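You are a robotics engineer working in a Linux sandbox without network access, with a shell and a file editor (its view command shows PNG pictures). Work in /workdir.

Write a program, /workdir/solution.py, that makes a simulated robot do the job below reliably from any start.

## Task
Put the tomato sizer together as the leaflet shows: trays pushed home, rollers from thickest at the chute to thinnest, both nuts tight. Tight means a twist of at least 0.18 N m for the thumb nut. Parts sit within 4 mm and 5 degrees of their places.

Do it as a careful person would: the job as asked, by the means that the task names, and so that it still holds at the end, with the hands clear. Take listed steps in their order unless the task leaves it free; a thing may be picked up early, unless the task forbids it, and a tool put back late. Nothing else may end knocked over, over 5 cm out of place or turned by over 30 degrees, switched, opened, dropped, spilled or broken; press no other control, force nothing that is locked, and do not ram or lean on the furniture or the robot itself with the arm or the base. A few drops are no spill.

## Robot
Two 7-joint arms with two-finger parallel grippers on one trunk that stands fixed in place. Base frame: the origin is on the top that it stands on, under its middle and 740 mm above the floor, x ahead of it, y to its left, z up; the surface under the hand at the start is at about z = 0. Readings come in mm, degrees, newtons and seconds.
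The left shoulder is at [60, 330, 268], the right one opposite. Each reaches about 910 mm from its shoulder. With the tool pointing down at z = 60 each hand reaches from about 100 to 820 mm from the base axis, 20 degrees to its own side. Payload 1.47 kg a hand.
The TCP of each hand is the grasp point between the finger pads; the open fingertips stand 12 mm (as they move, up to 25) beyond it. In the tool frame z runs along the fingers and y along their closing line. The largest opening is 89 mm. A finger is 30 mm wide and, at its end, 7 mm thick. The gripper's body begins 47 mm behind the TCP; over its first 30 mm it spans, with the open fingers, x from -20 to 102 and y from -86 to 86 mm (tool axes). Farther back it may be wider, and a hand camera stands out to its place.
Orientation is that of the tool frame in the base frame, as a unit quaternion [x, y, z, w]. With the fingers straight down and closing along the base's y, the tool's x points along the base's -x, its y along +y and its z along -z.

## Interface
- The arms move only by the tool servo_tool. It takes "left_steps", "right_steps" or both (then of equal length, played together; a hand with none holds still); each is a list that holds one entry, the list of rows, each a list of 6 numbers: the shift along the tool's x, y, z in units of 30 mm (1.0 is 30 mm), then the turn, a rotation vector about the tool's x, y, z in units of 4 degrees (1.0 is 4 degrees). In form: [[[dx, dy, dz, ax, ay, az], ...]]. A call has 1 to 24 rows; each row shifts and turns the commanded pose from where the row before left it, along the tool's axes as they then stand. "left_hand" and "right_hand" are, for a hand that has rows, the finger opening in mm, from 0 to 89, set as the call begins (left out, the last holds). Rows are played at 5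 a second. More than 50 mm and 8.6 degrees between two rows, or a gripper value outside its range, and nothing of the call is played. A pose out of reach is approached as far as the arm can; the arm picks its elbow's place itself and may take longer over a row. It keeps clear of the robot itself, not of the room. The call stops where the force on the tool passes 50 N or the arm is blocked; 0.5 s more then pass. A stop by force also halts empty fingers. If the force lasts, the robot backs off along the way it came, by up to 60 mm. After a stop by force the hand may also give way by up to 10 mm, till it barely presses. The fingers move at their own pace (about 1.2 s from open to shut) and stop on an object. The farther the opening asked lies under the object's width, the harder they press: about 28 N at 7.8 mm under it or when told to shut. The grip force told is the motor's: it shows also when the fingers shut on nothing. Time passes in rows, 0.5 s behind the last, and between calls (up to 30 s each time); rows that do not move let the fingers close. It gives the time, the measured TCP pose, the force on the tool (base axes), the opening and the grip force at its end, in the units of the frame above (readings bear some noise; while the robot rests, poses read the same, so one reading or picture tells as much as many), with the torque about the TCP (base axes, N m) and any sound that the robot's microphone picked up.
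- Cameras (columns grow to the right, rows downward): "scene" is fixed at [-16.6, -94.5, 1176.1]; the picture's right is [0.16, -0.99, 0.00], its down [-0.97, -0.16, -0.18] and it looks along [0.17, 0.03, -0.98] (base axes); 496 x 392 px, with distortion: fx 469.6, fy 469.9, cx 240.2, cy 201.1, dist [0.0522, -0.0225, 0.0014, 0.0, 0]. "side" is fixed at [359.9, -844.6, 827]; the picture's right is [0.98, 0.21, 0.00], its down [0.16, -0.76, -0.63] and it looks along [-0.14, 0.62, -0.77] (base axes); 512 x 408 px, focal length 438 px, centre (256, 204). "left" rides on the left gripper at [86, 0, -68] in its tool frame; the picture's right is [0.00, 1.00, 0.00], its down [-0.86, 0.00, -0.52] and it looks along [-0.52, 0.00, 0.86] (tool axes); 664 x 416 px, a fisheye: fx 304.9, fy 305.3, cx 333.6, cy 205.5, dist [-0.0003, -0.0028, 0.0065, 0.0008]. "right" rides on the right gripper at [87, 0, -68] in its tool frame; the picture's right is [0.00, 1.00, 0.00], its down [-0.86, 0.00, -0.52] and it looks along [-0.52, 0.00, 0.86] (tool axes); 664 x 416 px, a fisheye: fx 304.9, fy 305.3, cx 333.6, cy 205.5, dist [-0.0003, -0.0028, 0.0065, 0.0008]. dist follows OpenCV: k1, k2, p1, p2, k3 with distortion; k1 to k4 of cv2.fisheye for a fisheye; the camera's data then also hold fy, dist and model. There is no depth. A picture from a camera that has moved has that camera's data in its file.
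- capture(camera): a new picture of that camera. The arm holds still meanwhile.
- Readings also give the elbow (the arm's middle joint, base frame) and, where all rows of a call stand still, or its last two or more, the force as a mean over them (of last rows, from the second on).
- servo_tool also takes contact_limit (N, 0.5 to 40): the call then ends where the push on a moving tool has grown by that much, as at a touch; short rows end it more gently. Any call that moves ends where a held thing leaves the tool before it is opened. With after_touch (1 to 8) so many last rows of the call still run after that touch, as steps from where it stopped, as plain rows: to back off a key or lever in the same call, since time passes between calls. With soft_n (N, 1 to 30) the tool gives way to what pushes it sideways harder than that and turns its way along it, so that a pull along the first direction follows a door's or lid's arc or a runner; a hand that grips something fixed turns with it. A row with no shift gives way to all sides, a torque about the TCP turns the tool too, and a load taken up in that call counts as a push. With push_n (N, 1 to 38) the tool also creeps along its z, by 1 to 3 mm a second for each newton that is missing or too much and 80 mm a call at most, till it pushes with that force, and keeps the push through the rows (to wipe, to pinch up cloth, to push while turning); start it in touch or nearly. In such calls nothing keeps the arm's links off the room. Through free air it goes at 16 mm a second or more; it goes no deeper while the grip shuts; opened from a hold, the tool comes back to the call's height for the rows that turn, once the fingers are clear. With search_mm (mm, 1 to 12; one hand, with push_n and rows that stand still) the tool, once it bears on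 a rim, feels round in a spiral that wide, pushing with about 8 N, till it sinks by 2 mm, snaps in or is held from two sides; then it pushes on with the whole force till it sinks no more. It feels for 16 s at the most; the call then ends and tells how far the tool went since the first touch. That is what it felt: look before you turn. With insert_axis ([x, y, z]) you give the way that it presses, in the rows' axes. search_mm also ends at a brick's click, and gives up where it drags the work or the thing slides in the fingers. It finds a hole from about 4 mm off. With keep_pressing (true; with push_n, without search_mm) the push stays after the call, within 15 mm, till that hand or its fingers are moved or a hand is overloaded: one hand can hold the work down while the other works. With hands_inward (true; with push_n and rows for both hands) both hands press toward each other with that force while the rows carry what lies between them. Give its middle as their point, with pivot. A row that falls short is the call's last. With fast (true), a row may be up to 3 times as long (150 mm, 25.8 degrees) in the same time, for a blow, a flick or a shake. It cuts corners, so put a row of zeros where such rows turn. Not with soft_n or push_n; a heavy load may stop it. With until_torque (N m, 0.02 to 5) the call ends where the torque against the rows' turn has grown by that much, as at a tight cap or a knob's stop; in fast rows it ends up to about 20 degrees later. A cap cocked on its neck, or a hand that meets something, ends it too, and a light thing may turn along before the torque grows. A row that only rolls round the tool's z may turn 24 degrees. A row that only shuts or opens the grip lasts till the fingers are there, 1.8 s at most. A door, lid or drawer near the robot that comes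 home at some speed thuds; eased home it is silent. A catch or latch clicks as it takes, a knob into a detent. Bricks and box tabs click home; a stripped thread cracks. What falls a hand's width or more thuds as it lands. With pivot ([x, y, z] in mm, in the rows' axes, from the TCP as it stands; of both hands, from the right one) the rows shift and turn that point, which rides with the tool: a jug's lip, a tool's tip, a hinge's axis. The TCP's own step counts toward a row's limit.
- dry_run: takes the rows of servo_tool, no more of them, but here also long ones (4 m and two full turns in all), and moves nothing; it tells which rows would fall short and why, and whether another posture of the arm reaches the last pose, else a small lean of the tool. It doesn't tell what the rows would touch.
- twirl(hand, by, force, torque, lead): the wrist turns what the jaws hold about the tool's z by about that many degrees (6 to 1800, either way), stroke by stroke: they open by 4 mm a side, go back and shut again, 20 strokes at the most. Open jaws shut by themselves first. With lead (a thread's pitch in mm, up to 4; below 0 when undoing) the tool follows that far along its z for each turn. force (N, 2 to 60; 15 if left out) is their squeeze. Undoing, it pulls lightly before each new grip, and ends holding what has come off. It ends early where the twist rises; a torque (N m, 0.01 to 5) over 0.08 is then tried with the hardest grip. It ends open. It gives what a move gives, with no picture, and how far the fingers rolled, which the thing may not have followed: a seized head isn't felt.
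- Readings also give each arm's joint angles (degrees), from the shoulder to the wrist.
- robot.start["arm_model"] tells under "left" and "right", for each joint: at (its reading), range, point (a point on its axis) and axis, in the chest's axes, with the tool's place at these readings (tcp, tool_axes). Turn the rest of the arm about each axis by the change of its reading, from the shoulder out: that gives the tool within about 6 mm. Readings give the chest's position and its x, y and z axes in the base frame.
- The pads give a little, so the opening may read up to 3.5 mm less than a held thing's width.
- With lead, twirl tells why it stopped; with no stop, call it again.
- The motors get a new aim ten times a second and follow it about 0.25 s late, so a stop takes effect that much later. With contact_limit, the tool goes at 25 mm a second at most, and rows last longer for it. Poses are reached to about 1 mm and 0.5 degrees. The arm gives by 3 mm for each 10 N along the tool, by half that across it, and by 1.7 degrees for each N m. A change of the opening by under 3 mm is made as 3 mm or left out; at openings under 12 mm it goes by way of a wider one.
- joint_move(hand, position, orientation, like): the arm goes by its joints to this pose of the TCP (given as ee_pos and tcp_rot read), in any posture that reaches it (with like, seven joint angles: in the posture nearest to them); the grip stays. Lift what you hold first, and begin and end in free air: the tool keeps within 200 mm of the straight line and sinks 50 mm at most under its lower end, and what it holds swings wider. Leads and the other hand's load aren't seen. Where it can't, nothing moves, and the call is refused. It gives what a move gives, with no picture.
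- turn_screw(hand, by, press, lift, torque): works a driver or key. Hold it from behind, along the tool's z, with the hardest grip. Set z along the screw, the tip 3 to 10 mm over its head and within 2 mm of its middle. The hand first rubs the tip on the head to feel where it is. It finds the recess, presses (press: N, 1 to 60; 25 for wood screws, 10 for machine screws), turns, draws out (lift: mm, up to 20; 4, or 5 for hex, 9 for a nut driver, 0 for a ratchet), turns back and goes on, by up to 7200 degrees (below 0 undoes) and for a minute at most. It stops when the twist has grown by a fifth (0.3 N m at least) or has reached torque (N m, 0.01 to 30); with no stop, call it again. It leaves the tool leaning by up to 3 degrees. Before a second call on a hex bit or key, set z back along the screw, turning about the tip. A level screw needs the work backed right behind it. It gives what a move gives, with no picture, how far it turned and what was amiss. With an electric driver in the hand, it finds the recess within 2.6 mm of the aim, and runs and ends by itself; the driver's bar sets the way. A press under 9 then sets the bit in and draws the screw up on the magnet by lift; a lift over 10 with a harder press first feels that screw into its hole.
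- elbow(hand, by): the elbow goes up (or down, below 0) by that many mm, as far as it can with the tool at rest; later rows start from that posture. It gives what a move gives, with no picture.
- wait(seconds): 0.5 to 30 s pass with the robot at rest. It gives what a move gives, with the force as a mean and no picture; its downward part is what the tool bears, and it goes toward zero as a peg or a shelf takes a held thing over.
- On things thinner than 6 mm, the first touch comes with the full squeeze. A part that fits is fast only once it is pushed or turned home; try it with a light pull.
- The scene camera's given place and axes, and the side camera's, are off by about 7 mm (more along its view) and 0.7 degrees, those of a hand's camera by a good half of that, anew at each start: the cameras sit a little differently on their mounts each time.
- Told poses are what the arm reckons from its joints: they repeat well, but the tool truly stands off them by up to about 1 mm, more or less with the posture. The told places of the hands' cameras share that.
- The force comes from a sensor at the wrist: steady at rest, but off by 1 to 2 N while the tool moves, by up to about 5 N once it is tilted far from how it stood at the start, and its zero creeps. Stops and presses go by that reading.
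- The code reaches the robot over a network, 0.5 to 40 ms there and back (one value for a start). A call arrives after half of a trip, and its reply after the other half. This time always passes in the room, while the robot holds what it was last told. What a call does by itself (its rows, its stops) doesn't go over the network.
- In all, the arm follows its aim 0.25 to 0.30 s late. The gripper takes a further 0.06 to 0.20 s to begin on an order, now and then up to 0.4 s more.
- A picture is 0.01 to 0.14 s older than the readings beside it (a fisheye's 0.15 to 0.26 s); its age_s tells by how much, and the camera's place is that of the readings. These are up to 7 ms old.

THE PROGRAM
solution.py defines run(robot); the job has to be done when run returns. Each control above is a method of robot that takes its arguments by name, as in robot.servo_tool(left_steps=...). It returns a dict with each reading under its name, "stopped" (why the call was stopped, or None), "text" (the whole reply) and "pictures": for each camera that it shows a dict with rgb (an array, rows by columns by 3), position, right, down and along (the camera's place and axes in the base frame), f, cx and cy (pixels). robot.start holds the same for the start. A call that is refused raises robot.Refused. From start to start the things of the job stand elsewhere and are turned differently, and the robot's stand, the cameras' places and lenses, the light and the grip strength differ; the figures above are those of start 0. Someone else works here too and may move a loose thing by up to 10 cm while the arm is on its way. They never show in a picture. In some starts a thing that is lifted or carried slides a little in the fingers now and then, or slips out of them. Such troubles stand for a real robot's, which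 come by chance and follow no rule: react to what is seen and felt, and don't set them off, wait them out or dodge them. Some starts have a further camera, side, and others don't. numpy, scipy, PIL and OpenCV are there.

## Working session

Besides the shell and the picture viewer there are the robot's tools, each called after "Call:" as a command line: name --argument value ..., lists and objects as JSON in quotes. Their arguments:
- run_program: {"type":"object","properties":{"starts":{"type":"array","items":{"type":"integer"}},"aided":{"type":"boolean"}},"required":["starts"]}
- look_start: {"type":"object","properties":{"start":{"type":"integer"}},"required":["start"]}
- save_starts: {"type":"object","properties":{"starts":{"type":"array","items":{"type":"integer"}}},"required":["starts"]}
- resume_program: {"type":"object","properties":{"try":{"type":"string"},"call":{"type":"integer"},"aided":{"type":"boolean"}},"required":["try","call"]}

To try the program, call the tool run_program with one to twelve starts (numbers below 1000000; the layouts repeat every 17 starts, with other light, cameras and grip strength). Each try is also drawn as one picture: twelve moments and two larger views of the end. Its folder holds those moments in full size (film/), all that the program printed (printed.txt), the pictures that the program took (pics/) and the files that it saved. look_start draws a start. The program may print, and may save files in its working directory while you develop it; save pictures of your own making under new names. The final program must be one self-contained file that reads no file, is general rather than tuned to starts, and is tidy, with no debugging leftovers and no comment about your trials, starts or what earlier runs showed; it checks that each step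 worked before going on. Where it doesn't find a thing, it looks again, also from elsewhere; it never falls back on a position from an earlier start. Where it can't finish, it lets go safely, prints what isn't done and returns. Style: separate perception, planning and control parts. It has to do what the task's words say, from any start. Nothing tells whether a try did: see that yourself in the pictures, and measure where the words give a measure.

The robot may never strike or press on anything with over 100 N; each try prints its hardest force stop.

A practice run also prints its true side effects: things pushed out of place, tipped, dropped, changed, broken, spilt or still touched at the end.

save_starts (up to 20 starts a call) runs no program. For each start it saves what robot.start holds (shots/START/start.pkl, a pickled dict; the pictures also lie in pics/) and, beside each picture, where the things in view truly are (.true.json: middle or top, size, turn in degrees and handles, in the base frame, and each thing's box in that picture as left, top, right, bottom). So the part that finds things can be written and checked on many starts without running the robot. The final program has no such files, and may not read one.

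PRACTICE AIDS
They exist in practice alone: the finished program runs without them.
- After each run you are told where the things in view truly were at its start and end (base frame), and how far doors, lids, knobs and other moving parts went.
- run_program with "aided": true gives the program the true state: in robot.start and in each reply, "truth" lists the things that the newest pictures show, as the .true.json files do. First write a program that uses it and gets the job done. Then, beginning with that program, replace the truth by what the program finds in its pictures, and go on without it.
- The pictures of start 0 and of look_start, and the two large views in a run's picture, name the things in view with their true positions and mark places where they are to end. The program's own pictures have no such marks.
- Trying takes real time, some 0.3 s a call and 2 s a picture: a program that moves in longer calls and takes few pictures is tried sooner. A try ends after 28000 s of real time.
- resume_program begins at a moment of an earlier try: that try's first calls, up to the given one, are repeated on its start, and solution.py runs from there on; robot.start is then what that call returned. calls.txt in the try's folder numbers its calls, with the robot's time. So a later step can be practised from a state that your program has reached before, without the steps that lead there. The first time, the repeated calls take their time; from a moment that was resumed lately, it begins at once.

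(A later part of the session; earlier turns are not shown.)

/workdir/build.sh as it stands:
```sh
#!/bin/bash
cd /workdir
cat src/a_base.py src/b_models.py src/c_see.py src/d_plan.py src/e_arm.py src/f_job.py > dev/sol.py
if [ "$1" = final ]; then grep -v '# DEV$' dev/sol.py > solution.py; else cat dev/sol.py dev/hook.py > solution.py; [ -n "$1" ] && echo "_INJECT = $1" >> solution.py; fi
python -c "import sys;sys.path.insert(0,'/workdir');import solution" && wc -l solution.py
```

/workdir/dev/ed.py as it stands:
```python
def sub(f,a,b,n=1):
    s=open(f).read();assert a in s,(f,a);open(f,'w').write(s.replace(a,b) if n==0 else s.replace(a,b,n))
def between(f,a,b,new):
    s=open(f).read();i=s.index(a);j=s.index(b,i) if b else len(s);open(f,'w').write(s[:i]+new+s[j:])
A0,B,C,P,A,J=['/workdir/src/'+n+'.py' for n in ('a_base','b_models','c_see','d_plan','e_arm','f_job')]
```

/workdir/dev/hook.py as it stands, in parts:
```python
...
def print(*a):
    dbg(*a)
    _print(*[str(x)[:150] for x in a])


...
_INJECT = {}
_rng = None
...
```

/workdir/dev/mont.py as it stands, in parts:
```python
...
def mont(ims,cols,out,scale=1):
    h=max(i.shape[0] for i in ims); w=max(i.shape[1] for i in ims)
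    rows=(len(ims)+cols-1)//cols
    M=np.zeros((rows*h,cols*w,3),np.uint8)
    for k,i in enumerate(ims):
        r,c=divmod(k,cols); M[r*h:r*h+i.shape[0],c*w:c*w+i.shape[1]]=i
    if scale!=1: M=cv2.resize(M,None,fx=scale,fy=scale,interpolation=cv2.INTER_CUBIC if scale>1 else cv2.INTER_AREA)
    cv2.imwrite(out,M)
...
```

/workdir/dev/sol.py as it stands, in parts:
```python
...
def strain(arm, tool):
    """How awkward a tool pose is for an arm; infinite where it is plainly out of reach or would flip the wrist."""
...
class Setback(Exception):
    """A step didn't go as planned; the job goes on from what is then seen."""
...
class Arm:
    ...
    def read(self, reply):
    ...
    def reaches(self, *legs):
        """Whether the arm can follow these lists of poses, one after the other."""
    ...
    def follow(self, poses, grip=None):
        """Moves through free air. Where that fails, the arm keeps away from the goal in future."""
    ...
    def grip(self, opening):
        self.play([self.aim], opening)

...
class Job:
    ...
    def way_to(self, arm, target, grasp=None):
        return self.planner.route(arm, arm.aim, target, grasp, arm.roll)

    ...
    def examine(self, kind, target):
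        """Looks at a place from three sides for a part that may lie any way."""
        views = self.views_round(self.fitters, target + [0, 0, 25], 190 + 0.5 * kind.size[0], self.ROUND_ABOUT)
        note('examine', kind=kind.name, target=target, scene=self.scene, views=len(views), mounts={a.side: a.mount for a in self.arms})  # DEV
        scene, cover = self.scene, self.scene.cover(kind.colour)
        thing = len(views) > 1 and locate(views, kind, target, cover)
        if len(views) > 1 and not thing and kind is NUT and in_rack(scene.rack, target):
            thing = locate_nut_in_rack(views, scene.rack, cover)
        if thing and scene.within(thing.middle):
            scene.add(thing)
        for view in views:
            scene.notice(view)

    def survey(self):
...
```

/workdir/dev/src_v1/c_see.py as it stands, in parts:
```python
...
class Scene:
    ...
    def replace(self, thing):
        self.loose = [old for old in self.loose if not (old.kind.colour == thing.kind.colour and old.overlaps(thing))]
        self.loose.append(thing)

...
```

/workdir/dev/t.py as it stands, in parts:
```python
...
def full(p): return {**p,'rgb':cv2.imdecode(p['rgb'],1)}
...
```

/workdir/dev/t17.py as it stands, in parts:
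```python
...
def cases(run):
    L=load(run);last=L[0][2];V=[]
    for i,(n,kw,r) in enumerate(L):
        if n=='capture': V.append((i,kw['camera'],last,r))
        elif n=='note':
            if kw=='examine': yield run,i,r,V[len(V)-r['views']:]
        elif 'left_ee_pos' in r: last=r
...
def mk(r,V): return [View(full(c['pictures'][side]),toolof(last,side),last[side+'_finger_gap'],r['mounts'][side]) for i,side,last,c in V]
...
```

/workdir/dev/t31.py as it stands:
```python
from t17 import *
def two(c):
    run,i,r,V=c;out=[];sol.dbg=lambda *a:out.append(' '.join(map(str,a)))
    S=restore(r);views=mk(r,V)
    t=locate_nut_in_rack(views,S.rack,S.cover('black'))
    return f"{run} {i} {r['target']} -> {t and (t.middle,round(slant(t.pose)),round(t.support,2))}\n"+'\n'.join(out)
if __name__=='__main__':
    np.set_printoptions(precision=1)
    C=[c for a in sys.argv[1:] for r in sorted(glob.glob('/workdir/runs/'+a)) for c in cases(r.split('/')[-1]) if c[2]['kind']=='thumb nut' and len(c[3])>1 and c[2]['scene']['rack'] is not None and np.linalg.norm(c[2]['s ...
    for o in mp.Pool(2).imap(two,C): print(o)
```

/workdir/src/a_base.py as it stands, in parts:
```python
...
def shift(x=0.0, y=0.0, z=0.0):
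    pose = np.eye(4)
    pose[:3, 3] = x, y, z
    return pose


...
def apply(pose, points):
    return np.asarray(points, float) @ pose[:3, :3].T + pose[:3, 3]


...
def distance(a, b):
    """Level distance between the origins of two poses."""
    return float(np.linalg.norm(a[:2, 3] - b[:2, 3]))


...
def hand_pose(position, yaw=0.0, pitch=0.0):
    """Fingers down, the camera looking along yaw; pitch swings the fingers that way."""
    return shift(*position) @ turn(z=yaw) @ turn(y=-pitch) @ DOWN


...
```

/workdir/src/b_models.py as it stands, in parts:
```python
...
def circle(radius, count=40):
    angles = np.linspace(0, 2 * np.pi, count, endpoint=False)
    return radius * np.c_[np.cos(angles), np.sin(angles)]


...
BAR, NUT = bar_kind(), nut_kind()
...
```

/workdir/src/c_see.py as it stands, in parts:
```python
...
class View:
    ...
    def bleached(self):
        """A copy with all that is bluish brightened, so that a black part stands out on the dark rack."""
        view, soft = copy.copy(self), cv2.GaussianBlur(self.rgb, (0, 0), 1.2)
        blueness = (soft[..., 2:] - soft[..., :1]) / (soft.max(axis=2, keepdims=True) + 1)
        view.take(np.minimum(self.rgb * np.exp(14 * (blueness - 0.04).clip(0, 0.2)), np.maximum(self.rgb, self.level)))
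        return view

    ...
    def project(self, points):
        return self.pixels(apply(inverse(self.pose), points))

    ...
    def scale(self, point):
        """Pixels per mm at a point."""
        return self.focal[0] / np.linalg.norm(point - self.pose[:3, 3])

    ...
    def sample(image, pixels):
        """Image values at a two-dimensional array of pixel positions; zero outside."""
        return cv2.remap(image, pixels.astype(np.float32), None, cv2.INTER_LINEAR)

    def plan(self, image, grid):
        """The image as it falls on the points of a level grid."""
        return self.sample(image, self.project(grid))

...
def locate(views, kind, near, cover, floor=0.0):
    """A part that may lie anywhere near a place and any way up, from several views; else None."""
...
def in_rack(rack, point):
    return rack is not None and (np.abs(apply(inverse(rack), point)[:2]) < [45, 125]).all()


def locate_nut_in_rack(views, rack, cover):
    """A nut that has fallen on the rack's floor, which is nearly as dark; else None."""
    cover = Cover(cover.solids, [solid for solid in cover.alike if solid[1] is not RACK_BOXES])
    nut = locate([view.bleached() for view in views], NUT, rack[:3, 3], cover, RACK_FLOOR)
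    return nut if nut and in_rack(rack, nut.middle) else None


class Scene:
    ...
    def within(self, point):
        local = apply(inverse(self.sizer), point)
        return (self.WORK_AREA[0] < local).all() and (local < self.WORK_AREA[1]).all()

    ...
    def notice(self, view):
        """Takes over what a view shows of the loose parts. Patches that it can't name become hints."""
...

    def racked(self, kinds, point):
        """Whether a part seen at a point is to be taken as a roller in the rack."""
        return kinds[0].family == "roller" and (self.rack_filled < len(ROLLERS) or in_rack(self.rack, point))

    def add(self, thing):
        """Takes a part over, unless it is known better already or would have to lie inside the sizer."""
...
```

```bash
cd /workdir/dev && cat > e22.py <<'EOF'
from ed import *
sub(C,'''    return nut if nut and in_rack(rack, nut.middle) else None''','''    return nut if nut and nut.merit > 0.82 and in_rack(rack, nut.middle) else None''')
sub(J,'''        scene, cover = self.scene, self.scene.cover(kind.colour)
        thing = len(views) > 1 and locate(views, kind, target, cover)
        if len(views) > 1 and not thing and kind is NUT and in_rack(scene.rack, target):
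            thing = locate_nut_in_rack(views, scene.rack, cover)
        if thing and scene.within(thing.middle):
            scene.add(thing)
        for view in views:
            scene.notice(view)
''','''        thing = len(views) > 1 and self.scene.locate(views, kind, target)
        if thing:
            self.scene.add(thing)
        for view in views:
            self.scene.notice(view)
''')
sub(C,'''    def racked(self, kinds, point):''','''    def locate(self, views, kind, near):
        """A part that lies any way near a place on the table or in the rack; else None."""
        cover = self.cover(kind.colour)
        thing = locate(views, kind, near, cover)
        if not thing and kind is NUT and self.rack is not None and distance(shift(*near), self.rack) < 130:
            thing = locate_nut_in_rack(views, self.rack, cover)
        return thing if thing and self.within(thing.middle) else None

    def racked(self, kinds, point):''')
EOF
python e22.py; cat hook.py
```

```text
# ---- development logging (not part of the final file)
import pickle as _pickle, time as _time, traceback as _tb, sys as _sys
np.set_printoptions(precision=1, suppress=True, linewidth=220)
_run = run
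_print = print


def dbg(*a):
    with open("dbg.txt", "a") as f:
        _print(*[str(x).replace("the force on the tool changed by as much as was asked; the commanded pose now lies on the row's line, as far along as the tool got", "touch") for x in a], f"#{len(_LOG._log)}", file=f)


def print(*a):
    dbg(*a)
    _print(*[str(x)[:150] for x in a])


def note(tag, **kw):
    if "scene" in kw:
        s = kw["scene"]
        kw["scene"] = dict(sizer=s.sizer, leaflet=s.leaflet, rack=s.rack, loose=[(t.kind.name, t.pose.copy()) for t in s.loose], fitted=[(k.name, t.pose) for k, t in s.fitted.items()])
    _LOG._log.append(("note", tag, kw))


class _Log:
    def __init__(self, robot):
        self._robot, self.start, self.Refused, self._log = robot, robot.start, robot.Refused, []
        self._log.append(("start", {}, self._small(robot.start)))

    def _small(self, reply):
        reply = dict(reply)
        if reply.get("pictures"):
            reply["pictures"] = {k: {**p, "rgb": cv2.imencode(".png", p["rgb"])[1]} for k, p in reply["pictures"].items()}
        return reply

    def __getattr__(self, name):
        def call(**kw):
            try:
                reply = getattr(self._robot, name)(**kw)
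            except self.Refused as e:
                self._log.append((name, kw, {"refused": str(e)}))
                print("   REFUSED", name, e)
                raise
            self._log.append((name, kw, self._small(reply)))
            return reply
        return call


def run(robot):
    log = _Log(robot)
    globals()["_LOG"] = log
    try:
        job = Job(log)
        job.scene.upset |= set(_INJECT.get("upset", ()))
        job.run()
    except Exception:
        _tb.print_exc(file=_sys.stdout)
    finally:
        _pickle.dump(log._log, open("log.pkl", "wb"))


def where(job, kind):
    job.fixed_views()
    seen = {}
    for n, kw, r in _LOG._log[-4:]:
        for t in (r.get("truth") or []) if n == "capture" else []:
            if t["name"].split()[-1] == kind.family and (kind.family != "roller" or t["name"] == kind.name):
                seen[tuple(np.round(t["centre"], -1))] = t
    dbg("  TRUTH", kind.name, [(np.round(apply(inverse(job.scene.sizer), t["centre"])).astype(int).tolist(), round(t["tilt"])) for t in seen.values()])


_INJECT = {}
_rng = None


def inject(job, plan, route):
    """Practice only: lets the part fall somewhere on its way."""
    global _rng
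    if _rng is None:
        _rng = np.random.default_rng(int(abs(job.robot.start["left_ee_pos"][0]) * 10) + _INJECT.get("seed", 0))
    family = plan.grasp.thing.kind.family
    left = _INJECT.get("count", {})
    if plan.seat and _INJECT.get("tip", {}).get(family):
        angle = _INJECT["tip"].pop(family)
        arm = plan.arm
        _, spot = job.planner.free_spots(job.arms, plan.grasp.thing)[0]
        thing = plan.grasp.thing
        for heading in (0, 180):
            pose = thing.kind.laid(turn(z=bearing(spot[:, 0]) + heading) @ turn(x=angle))
            tool = shift(*spot[:2, 3], 3) @ pose @ plan.grasp.hand
            tool = shift(z=max(0, 1.5 - apply(tool, hand_points(round(plan.grasp.width + 8), 25))[:, 2].min())) @ tool
            way = job.way_to(arm, shift(z=50) @ tool, plan.grasp)
            if way and arm.reaches(way, [tool]):
                arm.follow(way)
                arm.touch_down(tool, 0)
                arm.grip(plan.grasp.width + 8)
                arm.follow(line(arm.aim, arm.aim @ shift(z=-40), 8))
                arm.dropped = True
                raise Setback("tipped on purpose")
    if plan.seat and left.get(family, 0) > 0 and _rng.random() < _INJECT.get("p", 1):
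        left[family] -= 1
        k = max(1, int(len(route) * _rng.uniform(*_INJECT["span"])))
        plan.arm.follow(route[:k])
        plan.arm.follow(line(plan.arm.aim, plan.arm.aim @ turn(*_rng.normal(0, 6, 3).clip(-10, 10)), 20))
        plan.arm.grip(OPEN)
        plan.arm.dropped = True
        raise Setback("dropped on purpose")
```

```bash
cd /workdir && python - <<'EOF'
s=open('dev/hook.py').read()
s=s.replace('''    if plan.seat and left.get(family, 0) > 0''','''    if plan.seat and family == "nut" and _INJECT.get("rack", 0) > 0:
        arm = plan.arm
        for _ in range(20):
            at = apply(job.scene.rack, [_rng.uniform(-25, 25), _rng.uniform(-70, 70), _rng.uniform(60, 130)])
            tool = hand_pose(at, _rng.uniform(-180, 180), _rng.uniform(-25, 25))
            way = np.isfinite(strain(arm, tool)) and job.way_to(arm, tool, plan.grasp)
            if way and arm.reaches(way):
                _INJECT["rack"] -= 1
                arm.follow(way)
                arm.grip(45)
                arm.dropped = True
                raise Setback("dropped into the rack on purpose")
    if plan.seat and left.get(family, 0) > 0''')
open('dev/hook.py','w').write(s)
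EOF
./build.sh '{"rack":2,"seed":1}'
```

```text
2405 solution.py
```

Call:
run_program --starts '[12,5,7,9,13]' --aided true

```text
start 12: the program ran to its end; ended at 2261 s after 1114 calls; force stops 0; side effects: none; picture: runs/032_start12/film.png
truly, at the start (base frame, mm): catch tray middle [116.0, -714.0, 17.0], turned -162.0 degrees; catch tray middle [342.0, -869.0, 17.0], turned -139.0 degrees; catch tray middle [252.0, -640.0, 17.0], turned 91.0 degrees; thickest roller middle [259.0, -147.0, 30.0], turned -55.0 degrees; thick roller middle [193.0, -52.0, 30.0], turned -55.0 degrees; thin roller middle [292.0, -194.0, 30.0], turned -55.0 degrees; thinnest roller middle [226.0, -99.0, 30.0], turned -55.0 degrees; keeper bar middle [569.0, -777.0, 6.0], turned 111.0 degrees; keeper bar middle [463.0, -767.0, 6.0], turned -76.0 degrees; thumb nut middle [412.0, -209.0, 9.0], turned -140.0 degrees; thumb nut middle [568.0, -112.0, 9.0], turned 41.0 degrees; guide roller middle [265.0, 90.0, 25.0], turned -90.0 degrees; roller rack middle [243.0, -123.0, 17.0], turned -55.0 degrees; peel plate middle [425.0, 125.0, 36.0], turned -90.0 degrees; retaining cap middle [345.0, 90.0, 8.0], turned -90.0 degrees; guide roller middle [265.0, 160.0, 25.0], turned -90.0 degrees
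truly, at the end (base frame, mm): catch tray middle [377.0, -398.0, 21.0], turned -90.0 degrees; catch tray middle [377.0, -456.0, 21.0], turned -90.0 degrees; catch tray middle [377.0, -513.0, 21.0], turned -90.0 degrees; thickest roller middle [400.0, -371.0, 70.0], turned -90.0 degrees; thick roller middle [400.0, -427.0, 70.0], turned -90.0 degrees; thin roller middle [399.0, -484.0, 70.0], turned -90.0 degrees; thinnest roller middle [399.0, -540.0, 70.0], turned -90.0 degrees; keeper bar middle [348.0, -456.0, 84.0], turned 90.0 degrees; keeper bar middle [452.0, -456.0, 84.0], turned -90.0 degrees; thumb nut middle [452.0, -455.0, 99.0], turned 31.0 degrees; thumb nut middle [348.0, -455.0, 99.0], turned -132.0 degrees; hub flange middle [280.0, 575.0, 25.0], turned -90.0 degrees; cover flange middle [420.0, 575.0, 9.0], turned -90.0 degrees
Trying again: dropped into the rack on purpose.
Trying again: dropped into the rack on purpose.
The sizer is put together.

start 5: the program ran to its end; ended at 4327 s after 2222 calls; force stops 0; side effects: none; picture: runs/032_start5/film.png
truly, at the start (base frame, mm): catch tray middle [198.0, -286.0, 17.0], turned -112.0 degrees; catch tray middle [400.0, -244.0, 17.0], turned -117.0 degrees; catch tray middle [171.0, -119.0, 17.0], turned 143.0 degrees; thickest roller middle [281.0, 317.0, 30.0], turned -65.0 degrees; thick roller middle [231.0, 422.0, 30.0], turned -65.0 degrees; thin roller middle [305.0, 264.0, 30.0], turned -65.0 degrees; thinnest roller middle [256.0, 369.0, 30.0], turned -65.0 degrees; keeper bar middle [338.0, -413.0, 6.0], turned -11.0 degrees; keeper bar middle [524.0, -348.0, 6.0], turned -93.0 degrees; thumb nut middle [531.0, 285.0, 9.0], turned -97.0 degrees;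 thumb nut middle [457.0, 387.0, 9.0], turned -148.0 degrees; roller rack middle [269.0, 342.0, 17.0], turned -65.0 degrees; leaflet middle [606.0, 23.0, 133.0], turned -90.0 degrees; retaining cap middle [345.0, 590.0, 8.0], turned -90.0 degrees; guide roller middle [265.0, 590.0, 25.0], turned -90.0 degrees; peel plate middle [425.0, 625.0, 36.0], turned -90.0 degrees
truly, at the end (base frame, mm): catch tray middle [377.0, 103.0, 21.0], turned -90.0 degrees; catch tray middle [377.0, 44.0, 21.0], turned -90.0 degrees; catch tray middle [377.0, -13.0, 21.0], turned -90.0 degrees; thickest roller middle [400.0, 130.0, 70.0], turned -90.0 degrees; thick roller middle [400.0, 73.0, 70.0], turned -90.0 degrees; thin roller middle [401.0, 17.0, 70.0], turned -90.0 degrees; thinnest roller middle [399.0, -39.0, 70.0], turned -90.0 degrees; keeper bar middle [348.0, 45.0, 84.0], turned 90.0 degrees; keeper bar middle [453.0, 45.0, 84.0], turned -90.0 degrees; thumb nut middle [348.0, 45.0, 99.0], turned -39.0 degrees; thumb nut middle [452.0, 45.0, 99.0], turned 155.0 degrees; guide roller middle [265.0, 660.0, 25.0], turned -90.0 degrees; guide roller middle [265.0, 590.0, 25.0], turned -90.0 degrees; retaining cap middle [345.0, 660.0, 8.0], turned -90.0 degrees; retaining cap middle [345.0, 590.0, 8.0], turned -90.0 degrees; peel plate middle [425.0, 625.0, 36.0], turned -90.0 degrees
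Trying again: dropped into the rack on purpose.
Trying again: dropped into the rack on purpose.
Trying again: the right arm didn't get through: it fell short.
The sizer is put together.

start 7: the program ran to its end; ended at 4027 s after 2170 calls; force stops 0; side effects: none; picture: runs/032_start7/film.png
truly, at the start (base frame, mm): catch tray middle [314.0, -376.0, 17.0], turned -103.0 degrees; catch tray middle [227.0, -510.0, 17.0], turned -79.0 degrees; catch tray middle [159.0, -193.0, 17.0], turned 152.0 degrees; thickest roller middle [243.0, 218.0, 30.0], turned -86.0 degrees; thick roller middle [235.0, 334.0, 30.0], turned -86.0 degrees; thin roller middle [247.0, 160.0, 30.0], turned -86.0 degrees; thinnest roller middle [239.0, 276.0, 30.0], turned -86.0 degrees; keeper bar middle [419.0, -382.0, 6.0], turned -94.0 degrees; keeper bar middle [513.0, -385.0, 6.0], turned -71.0 degrees; thumb nut middle [342.0, 186.0, 9.0], turned 83.0 degrees; thumb nut middle [366.0, 336.0, 9.0], turned 87.0 degrees; leaflet middle [603.0, -33.0, 133.0], turned -87.0 degrees; roller rack middle [242.0, 246.0, 17.0], turned -86.0 degrees
truly, at the end (base frame, mm): catch tray middle [377.0, 2.0, 21.0], turned -90.0 degrees; catch tray middle [377.0, -56.0, 21.0], turned -90.0 degrees; catch tray middle [377.0, -114.0, 21.0], turned -90.0 degrees; thickest roller middle [400.0, 29.0, 70.0], turned -90.0 degrees; thick roller middle [400.0, -27.0, 70.0], turned -90.0 degrees; thin roller middle [399.0, -83.0, 70.0], turned -90.0 degrees; thinnest roller middle [400.0, -139.0, 70.0], turned 90.0 degrees; keeper bar middle [348.0, -55.0, 84.0], turned 90.0 degrees; keeper bar middle [452.0, -55.0, 84.0], turned 90.0 degrees; thumb nut middle [256.0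, 251.0, 14.0], turned 156.0 degrees; thumb nut middle [452.0, -55.0, 99.0], turned -32.0 degrees; guide roller middle [265.0, 560.0, 25.0], turned -90.0 degrees; guide roller middle [265.0, 490.0, 25.0], turned -90.0 degrees; retaining cap middle [345.0, 490.0, 8.0], turned -90.0 degrees; peel plate middle [425.0, 525.0, 36.0], turned -90.0 degrees; plate stand middle [425.0, 525.0, 8.0], turned -90.0 degrees
Trying again: the part slipped out of the right hand.
Trying again: the part slipped out of the right hand.
Trying again: dropped into the rack on purpose.
Trying again: dropped into the rack on purpose.
Giving up: the thumb nut is nowhere to be seen.
Not done: front thumb nut.

start 9: the program ran to its end; ended at 2414 s after 1341 calls; force stops 0; side effects: none; picture: runs/032_start9/film.png
truly, at the start (base frame, mm): catch tray middle [312.0, -436.0, 17.0], turned -118.0 degrees; catch tray middle [310.0, -572.0, 17.0], turned -103.0 degrees; catch tray middle [238.0, -189.0, 17.0], turned 29.0 degrees; thickest roller middle [206.0, 121.0, 30.0], turned -94.0 degrees; thick roller middle [213.0, 237.0, 30.0], turned -94.0 degrees; thin roller middle [203.0, 63.0, 30.0], turned -94.0 degrees; thinnest roller middle [210.0, 179.0, 30.0], turned -94.0 degrees; keeper bar middle [424.0, -502.0, 6.0], turned -92.0 degrees; keeper bar middle [567.0, -514.0, 6.0], turned -137.0 degrees; thumb nut middle [390.0, 139.0, 9.0], turned -124.0 degrees; thumb nut middle [439.0, 211.0, 9.0], turned 127.0 degrees; leaflet middle [629.0, -155.0, 133.0], turned -90.0 degrees; roller rack middle [208.0, 149.0, 17.0], turned -94.0 degrees
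truly, at the end (base frame, mm): catch tray middle [377.0, -97.0, 21.0], turned -91.0 degrees; catch tray middle [377.0, -155.0, 21.0], turned -90.0 degrees; catch tray middle [377.0, -212.0, 21.0], turned -90.0 degrees; thickest roller middle [401.0, -71.0, 70.0], turned -90.0 degrees; thick roller middle [400.0, -127.0, 70.0], turned -90.0 degrees; thin roller middle [400.0, -184.0, 70.0], turned -90.0 degrees; thinnest roller middle [400.0, -239.0, 70.0], turned 90.0 degrees; keeper bar middle [452.0, -154.0, 84.0], turned 90.0 degrees; keeper bar middle [349.0, -154.0, 84.0], turned -90.0 degrees; thumb nut middle [240.0, 139.0, 14.0], turned -42.0 degrees; thumb nut middle [204.0, 71.0, 14.0], turned 147.0 degrees; guide roller middle [265.0, 460.0, 25.0], turned -90.0 degrees; guide roller middle [265.0, 390.0, 25.0], turned -90.0 degrees; retaining cap middle [345.0, 460.0, 8.0], turned -90.0 degrees
Trying again: the green tray isn't where it was.
Trying again: dropped into the rack on purpose.
Trying again: dropped into the rack on purpose.
Giving up: the thumb nut is nowhere to be seen.
Not done: back thumb nut, front thumb nut.

start 13: the program ran to its end; ended at 3203 s after 1582 calls; force stops 0; side effects: none; picture: runs/032_start13/film.png
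truly, at the start (base frame, mm): catch tray middle [232.0, -315.0, 17.0], turned 86.0 degrees; catch tray middle [283.0, -450.0, 17.0], turned 77.0 degrees; catch tray middle [206.0, -208.0, 17.0], turned 111.0 degrees; thickest roller middle [382.0, 280.0, 30.0], turned -77.0 degrees; thick roller middle [355.0, 393.0, 30.0], turned -77.0 degrees; thin roller middle [396.0, 224.0, 30.0], turned -77.0 degrees; thinnest roller middle [369.0, 337.0, 30.0], turned -77.0 degrees; keeper bar middle [410.0, -360.0, 6.0], turned -90.0 degrees; keeper bar middle [576.0, -394.0, 6.0], turned -134.0 degrees; thumb nut middle [547.0, 206.0, 9.0], turned -57.0 degrees; thumb nut middle [609.0, 234.0, 9.0], turned -99.0 degrees; roller rack middle [376.0, 308.0, 17.0], turned -77.0 degrees; leaflet middle [598.0, -59.0, 133.0], turned -99.0 degrees; retaining cap middle [345.0, 490.0, 8.0], turned -90.0 degrees; peel plate middle [425.0, 525.0, 36.0], turned -90.0 degrees; guide roller middle [265.0, 490.0, 25.0], turned -90.0 degrees
truly, at the end (base frame, mm): catch tray middle [377.0, 3.0, 21.0], turned -90.0 degrees; catch tray middle [377.0, -56.0, 21.0], turned -90.0 degrees; catch tray middle [377.0, -114.0, 21.0], turned -90.0 degrees; thickest roller middle [400.0, 29.0, 70.0], turned -90.0 degrees; thick roller middle [400.0, -27.0, 70.0], turned -90.0 degrees; thin roller middle [399.0, -83.0, 70.0], turned -90.0 degrees; thinnest roller middle [400.0, -139.0, 70.0], turned -90.0 degrees; keeper bar middle [453.0, -55.0, 84.0], turned -90.0 degrees; keeper bar middle [348.0, -55.0, 84.0], turned -90.0 degrees; thumb nut middle [348.0, -55.0, 99.0], turned 62.0 degrees; thumb nut middle [452.0, -55.0, 99.0], turned -68.0 degrees; guide roller middle [265.0, 560.0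, 25.0], turned -90.0 degrees; guide roller middle [265.0, 490.0, 25.0], turned -90.0 degrees; retaining cap middle [345.0, 560.0, 8.0], turned -90.0 degrees; retaining cap middle [345.0, 490.0, 8.0], turned -90.0 degrees; peel plate middle [425.0, 525.0, 36.0], turned -90.0 degrees
Trying again: dropped into the rack on purpose.
Trying again: dropped into the rack on purpose.
Trying again: no hand can take the thumb nut.
Trying again: the thumb nut isn't where it was.
Trying again: the part slipped out of the left hand.
The sizer is put together.
```

```bash
cd /workdir && for r in 12 5 7 9 13; do echo "== $r"; grep -n "PLAN\|Trying\|Giving\|TRUTH" runs/032_start$r/dbg.txt | sed -n '10,40p' | cut -c1-130; done
```

```text
== 12
69:PLAN back thumb nut right 432.8 #267
72:Trying again: dropped into the rack on purpose. #280
75:  TRUTH thumb nut [([12, 246, 9], 0), ([-202, 413, 14], 180)] #288
79:PLAN aside right 502.4 #305
84:PLAN back thumb nut right 555.0 #334
87:Trying again: dropped into the rack on purpose. #348
90:  TRUTH thumb nut [] #356
162:PLAN aside right 1419.5 #859
188:PLAN aside right 1755.7 #1040
193:PLAN back thumb nut right 1803.5 #1068
204:PLAN aside right 1994.2 #1098
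209:PLAN front thumb nut right 2055.8 #1133
== 5
71:PLAN back thumb nut left 532.5 #294
74:Trying again: dropped into the rack on purpose. #307
76:  TRUTH thumb nut [([131, 240, 9], 0), ([-159, 347, 14], 0)] #313
158:PLAN back thumb nut left 1555.1 #889
161:Trying again: dropped into the rack on purpose. #903
163:  TRUTH thumb nut [([-100, 257, 14], 0), ([-159, 347, 14], 0)] #909
243:PLAN aside left 2530.4 #1480
294:Trying again: the right arm didn't get through: it fell short. #1815
362:PLAN aside left 3877.5 #2234
367:PLAN back thumb nut left 3931.6 #2262
378:PLAN front thumb nut left 4115.4 #2291
== 7
59:PLAN thinnest roller left 447.8 #257
65:PLAN back keeper bar right 497.7 #281
68:Trying again: the part slipped out of the right hand. #292
70:  TRUTH keeper bar [([45, -275, 6], 0), ([112, -330, 6], 0)] #298
74:PLAN back keeper bar right 548.2 #315
81:PLAN front keeper bar right 588.0 #340
88:PLAN back thumb nut left 631.8 #366
91:Trying again: dropped into the rack on purpose. #379
93:  TRUTH thumb nut [([-58, 241, 9], 0), ([-120, 198, 14], 180)] #385
97:PLAN aside left 705.3 #403
102:PLAN back thumb nut left 762.9 #431
105:Trying again: dropped into the rack on purpose. #445
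108:  TRUTH thumb nut [] #452
165:PLAN aside left 1582.9 #904
226:PLAN aside left 2440.8 #1402
300:PLAN back thumb nut left 3380.8 #1966
339:Giving up: the thumb nut is nowhere to be seen. #2276
== 9
62:PLAN back keeper bar right 482.0 #267
69:PLAN front keeper bar right 518.1 #291
76:PLAN back thumb nut right 553.0 #315
79:Trying again: dropped into the rack on purpose. #328
81:  TRUTH thumb nut [([-160, 294, 14], 0), ([39, 366, 9], 0)] #335
145:PLAN back thumb nut left 1464.3 #876
148:Trying again: dropped into the rack on purpose. #889
150:  TRUTH thumb nut [([-160, 294, 14], 0), ([-196, 226, 14], 180)] #896
215:Giving up: the thumb nut is nowhere to be seen. #1406
== 13
70:PLAN back thumb nut left 512.4 #295
73:Trying again: dropped into the rack on purpose. #309
75:  TRUTH thumb nut [([-39, 365, 17], 42), ([210, 289, 9], 0)] #316
141:PLAN back thumb nut left 1372.1 #793
144:Trying again: dropped into the rack on purpose. #806
146:  TRUTH thumb nut [([-39, 365, 17], 42), ([-12, 316, 19], 90)] #812
177:PLAN aside left 1724.3 #979
183:PLAN aside left 1811.7 #1008
189:PLAN back thumb nut left 1865.7 #1036
202:Trying again: no hand can take the thumb nut. #1065
243:PLAN aside left 2524.2 #1308
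245:Trying again: the thumb nut isn't where it was. #1311
282:PLAN aside left 2929.7 #1588
284:Trying again: the part slipped out of the left hand. #1597
286:  TRUTH thumb nut [([119, 439, 9], 0), ([52, 0, 99], 0)] #1603
290:PLAN front thumb nut left 2981.3 #1620
```

```bash
cd /workdir/dev && timeout 560 python t31.py '032_start9' '032_start7' | grep -v "^$" | cut -c1-200 | head -70
```

```text
032_start9 350 [233.3 133.5   0. ] -> None
  locate thumb nut 3 3502 [ 46.4 254.1 103.3] [ 37.7 261.2  93.2] 174 83.3 0.4 0.47 0.88 [1.0, 1.0, 1.0] [(0.59, 174), (0.49, 97)]
  locate thumb nut 3 75 [242.7 137.3  14.5] [241.4 138.6  13.5] 0 5.0 0.46 0.35 1.0 [0.83, 0.69, 0.75] [(0.68, 0), (0.67, 0), (0.66, 153), (0.65, 37)]
  locate thumb nut 3 43 [368.  -19.3  70.7] [366.  -20.   71.1] 5 62.0 0.38 0.5 1.0 [0.55, 0.47, 0.6] [(0.58, 5), (0.54, 45), (0.44, 103), (0.43, 79)]
032_start9 677 [208.2 149.7   0. ] -> None
  locate thumb nut 3 2442 [ 37.2 258.3 105.7] [ 40.3 262.5 101.5] 134 85.8 0.32 0.35 1.0 [1.0, 1.0, 1.0] [(0.46, 134), (0.45, 145), (0.42, 80), (0.4, 70)]
  locate thumb nut 3 552 [68.3 36.8 57. ] [69.5 39.1 60.5] 34 49.6 0.35 0.12 1.0 [1.0, 1.0, 1.0] [(0.4, 34), (0.38, 170), (0.26, 80)]
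  locate thumb nut 3 270 [368.4 -18.9  41.9] [367.5 -20.9  34.9] 179 26.1 0.39 0.08 1.0 [0.81, 0.7, 0.79] [(0.42, 179), (0.4, 77), (0.4, 6), (0.32, 99)]
032_start9 911 [220.  112.2   0. ] -> None
  locate thumb nut 3 195 [371.7 -19.2  46.5] [363.3 -17.   44.5] 94 30.5 0.41 0.4 1.0 [0.76, 0.72, 0.94] [(0.57, 94), (0.48, 3), (0.46, 162), (0.45, 94)]
  locate thumb nut 3 44 [243.9 137.5  13.6] [241.2 139.   16.1] 169 5.2 0.54 0.47 1.0 [0.85, 0.71, 0.75] [(0.73, 169), (0.64, 90), (0.62, 96), (0.62, 0)]
032_start9 1200 [208.2 149.7   0. ] -> None
  locate thumb nut 3 2180 [ 39.7 257.9 107.4] [ 43.5 261.  110.4] 111 94.7 0.43 0.3 0.83 [1.0, 1.0, 1.0] [(0.55, 111), (0.53, 81), (0.48, 125), (0.47, 73)]
  locate thumb nut 3 529 [60.5 34.6 47.3] [58.3 37.7 50.6] 104 35.4 0.33 0.02 1.0 [0.85, 0.9, 0.94] [(0.34, 104), (0.28, 139)]
  locate thumb nut 3 287 [349.7  15.2  73.4] [346.   15.7  80.2] 88 66.5 0.46 0.38 1.0 [1.0, 1.0, 1.0] [(0.61, 88), (0.59, 93), (0.36, 80), (0.28, 133)]
  locate thumb nut 3 81 [242.6 137.7  14.6] [243.2 139.3  15.3] 26 4.6 0.61 0.3 1.0 [0.92, 0.75, 0.75] [(0.73, 26), (0.73, 0), (0.67, 154), (0.62, 99)]
032_start9 1214 [205.2  71.1   0. ] -> None
  locate thumb nut 3 83 [243.2 140.1  12.8] [240.8 138.   13.5] 0 5.0 0.48 0.38 1.0 [0.83, 0.69, 0.75] [(0.71, 0), (0.64, 142), (0.59, 70), (0.57, 180)]
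  locate thumb nut 3 43 [ 88.4 269.8   9.7] [ 99.4 270.7  13.5] 0 5.0 0.36 0.14 1.0 [0.64, 0.53, 0.64] [(0.49, 0), (0.44, 90)]
032_start7 400 [260.9 175.2   0. ] -> (array([280.4, 143.2,  13.5]), 180, np.float64(0.73))
  locate thumb nut 3 152 [281.  142.   13.7] [280.4 143.2  13.5] 180 5.0 0.73 0.33 1.0 [0.92, 0.75, 0.92] [(0.94, 180), (0.93, 180), (0.68, 0), (0.5, 90)]
  locate thumb nut 3 34 [109.8 283.8  11.2] [ 98.7 282.5  18.5] 90 5.0 0.41 0.5 1.0 [0.31, 0.33, 0.31] [(0.69, 90), (0.58, 180)]
032_start7 467 [253.1 246.7   0. ] -> None
  locate thumb nut 3 76 [361.5  79.6  44.2] [360.8  81.4  51.3] 87 37.6 0.38 0.25 1.0 [0.8, 0.87, 0.82] [(0.48, 87), (0.47, 116), (0.44, 173), (0.33, 105)]
032_start7 482 [260.9 175.2   0. ] -> None
  locate thumb nut 3 38 [105.7 281.9  11. ] [ 99.9 281.7  18.5] 90 5.0 0.37 0.5 1.0 [0.31, 0.4, 0.33] [(0.65, 90), (0.64, 0), (0.63, 0), (0.56, 90)]
032_start7 728 [241.7 247.    0. ] -> None
032_start7 944 [264.8 247.9   0. ] -> None
  locate thumb nut 3 198 [366.3  78.9  41.5] [367.9  79.7  37. ] 93 23.1 0.36 0.48 1.0 [0.81, 0.69, 0.8] [(0.55, 93), (0.52, 170), (0.48, 135), (0.48, 61)]
032_start7 1158 [192.1 166.2   0. ] -> None
  locate thumb nut 3 42 [381.1  76.5  75.1] [387.8  71.2  69. ] 90 55.5 0.4 0.5 1.0 [0.35, 0.14, 0.42] [(0.6, 90), (0.42, 167), (0.34, 12)]
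  locate thumb nut 3 36 [261.2 257.4   7.8] [257.7 252.8  13.5] 180 5.0 0.5 0.45 1.0 [1.0, 1.0, 1.0] [(0.76, 180), (0.71, 141), (0.62, 90), (0.55, 0)]
032_start7 1211 [241.7 247.    0. ] -> None
032_start7 1355 [298.1 151.9   0. ] -> None
  locate thumb nut 3 185 [125.5 285.7  16.9] [121.4 287.6  18.5] 90 5.0 0.36 0.25 1.0 [0.69, 0.73, 0.63] [(0.54, 90), (0.47, 90), (0.44, 73), (0.38, 103)]
  locate thumb nut 3 31 [369.8  77.7  51.4] [363.1  75.2  50.3] 89 36.7 0.36 0.45 1.0 [1.0, 0.12, 0.6] [(0.54, 89), (0.5, 161), (0.5, 17), (0.44, 102)]
032_start7 1380 [194.5 165.5   0. ] -> None
  locate thumb nut 3 53 [377.2  75.8  73.2] [381.3  69.6  72.4] 124 56.5 0.51 0.31 1.0 [0.25, 0.17, 0.42] [(0.64, 124), (0.61, 30), (0.55, 175), (0.52, 70)]
  locate thumb nut 3 37 [261.  256.3  10.9] [257.4 252.5  13.5] 180 5.0 0.42 0.5 1.0 [1.0, 1.0, 1.0] [(0.7, 180), (0.69, 180), (0.66, 143), (0.61, 140)]
032_start7 1443 [262.7 248.8   0. ] -> None
  locate thumb nut 3 145 [363.8  80.7  46.3] [362.8  76.3  46. ] 114 30.2 0.43 0.52 1.0 [1.0, 0.94, 0.91] [(0.64, 114), (0.6, 91), (0.5, 125), (0.44, 81)]
032_start7 1660 [299.5 152.8   0. ] -> None
  locate thumb nut 3 129 [124.1 286.7  15.1] [109.5 292.1  13.5] 180 5.0 0.42 0.5 1.0 [0.4, 0.45, 0.41] [(0.7, 180)]
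032_start7 1694 [191.5 165.4   0. ] -> None
  locate thumb nut 3 36 [384.2  75.9  73.9] [395.1  69.8  63.2] 89 49.6 0.51 0.5 1.0 [0.43, 0.09, 0.42] [(0.71, 89), (0.62, 92), (0.6, 158), (0.51, 65)]
032_start7 1761 [241.7 247.    0. ] -> None
032_start7 1952 [271.4 177.1   0. ] -> None
  locate thumb nut 3 33 [110.4 285.2   9.9] [113.5 297.1  18.5] 90 5.0 0.33 0.5 1.0 [0.51, 0.62, 0.48] [(0.61, 90), (0.47, 90)]
032_start7 2022 [263.3 248.7   0. ] -> None
  locate thumb nut 3 142 [367.   78.   40.8] [364.1  74.1  43.3] 115 27.5 0.47 0.43 1.0 [0.79, 0.79, 0.93] [(0.64, 115), (0.61, 87), (0.6, 93), (0.55, 170)]
032_start7 2257 [192.2 166.3   0. ] -> None
  locate thumb nut 3 38 [383.7  76.5  73.9] [389.9  71.7  68.3] 97 53.9 0.44 0.5 1.0 [0.43, 0.13, 0.41] [(0.64, 97), (0.62, 99), (0.51, 113), (0.46, 22)]
  locate thumb nut 3 29 [258.4 257.5   7.9] [258.1 252.6  13.5] 180 5.0 0.41 0.45 1.0 [1.0, 1.0, 1.0] [(0.67, 180), (0.63, 180), (0.62, 143), (0.62, 45)]
```

```bash
cd /workdir/dev && cat > t33.py <<'EOF'
from t17 import *
ims=[]
for a in sys.argv[1:]:
    run,n,*p=a.split(':');p=np.array(p,float)
    for _,i,r,V in cases(run):
        if i==int(n):
            rows=[[],[]]
            for v in mk(r,V):
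                w=int(45*v.scale(p));c=v.project(p[None])[0].astype(int);b=v.bleached()
                for k,u in enumerate((v,b)):
                    im=np.clip(255*(u.rgb[...,::-1]/255.).clip(0,1)**.6,0,255).astype(np.uint8)
                    im=cv2.copyMakeBorder(im,w,w,w,w,0)[c[1]:c[1]+2*w,c[0]:c[0]+2*w];rows[k].append(cv2.resize(im,(220,220),interpolation=cv2.INTER_CUBIC))
                def stat(pts):
                    rgb=v.sample(v.rgb,v.project(pts)[:,None])[:,0];m=np.median(rgb,axis=0);return m.round(),round(float((m[2]-m[0])/m.max()),3)
                print(run,i,'level',v.level,'nut',*stat(np.c_[circle(9,24)+p[:2],np.full(24,p[2]+4)]),'floor',*stat(np.c_[circle(24,24)+p[:2],np.full(24,5)]))
            ims+=rows[0]+rows[1]
mont(ims,6,'/workdir/v/m1.png')
EOF
python t33.py 032_start9:677:240:139:14 032_start9:1214:204:71:14 032_start7:728:256:251:14 032_start7:400:280:143:14 030_start12:1063:212:-132:14
```

```text
032_start9 677 level 104.0 nut [39. 40. 41.] 0.056 floor [48. 52. 56.] 0.13
032_start9 677 level 93.0 nut [28. 30. 30.] 0.086 floor [51. 56. 60.] 0.144
032_start9 677 level 117.0 nut [50. 51. 52.] 0.032 floor [57. 61. 63.] 0.102
032_start9 1214 level 108.0 nut [35. 36. 38.] 0.069 floor [62. 66. 70.] 0.111
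032_start9 1214 level 101.0 nut [34. 35. 36.] 0.069 floor [54. 59. 63.] 0.136
032_start9 1214 level 117.0 nut [41. 43. 44.] 0.066 floor [66. 70. 73.] 0.099
032_start7 728 level 104.0 nut [43. 44. 45.] 0.046 floor [53. 57. 59.] 0.112
032_start7 728 level 110.0 nut [40. 42. 43.] 0.068 floor [59. 64. 69.] 0.147
032_start7 728 level 110.0 nut [51. 53. 54.] 0.057 floor [59. 62. 64.] 0.088
032_start7 400 level 108.0 nut [27. 28. 29.] 0.075 floor [66. 68. 71.] 0.073
032_start7 400 level 101.0 nut [25. 26. 27.] 0.05 floor [63. 67. 68.] 0.086
032_start7 400 level 112.0 nut [30. 31. 32.] 0.054 floor [61. 65. 69.] 0.116
030_start12 1063 level 119.0 nut [37. 38. 40.] 0.071 floor [74. 80. 85.] 0.128
030_start12 1063 level 140.0 nut [46. 47. 50.] 0.065 floor [71. 77. 82.] 0.14
030_start12 1063 level 145.0 nut [60. 60. 61.] 0.016 floor [ 93.  98. 103.] 0.091
```

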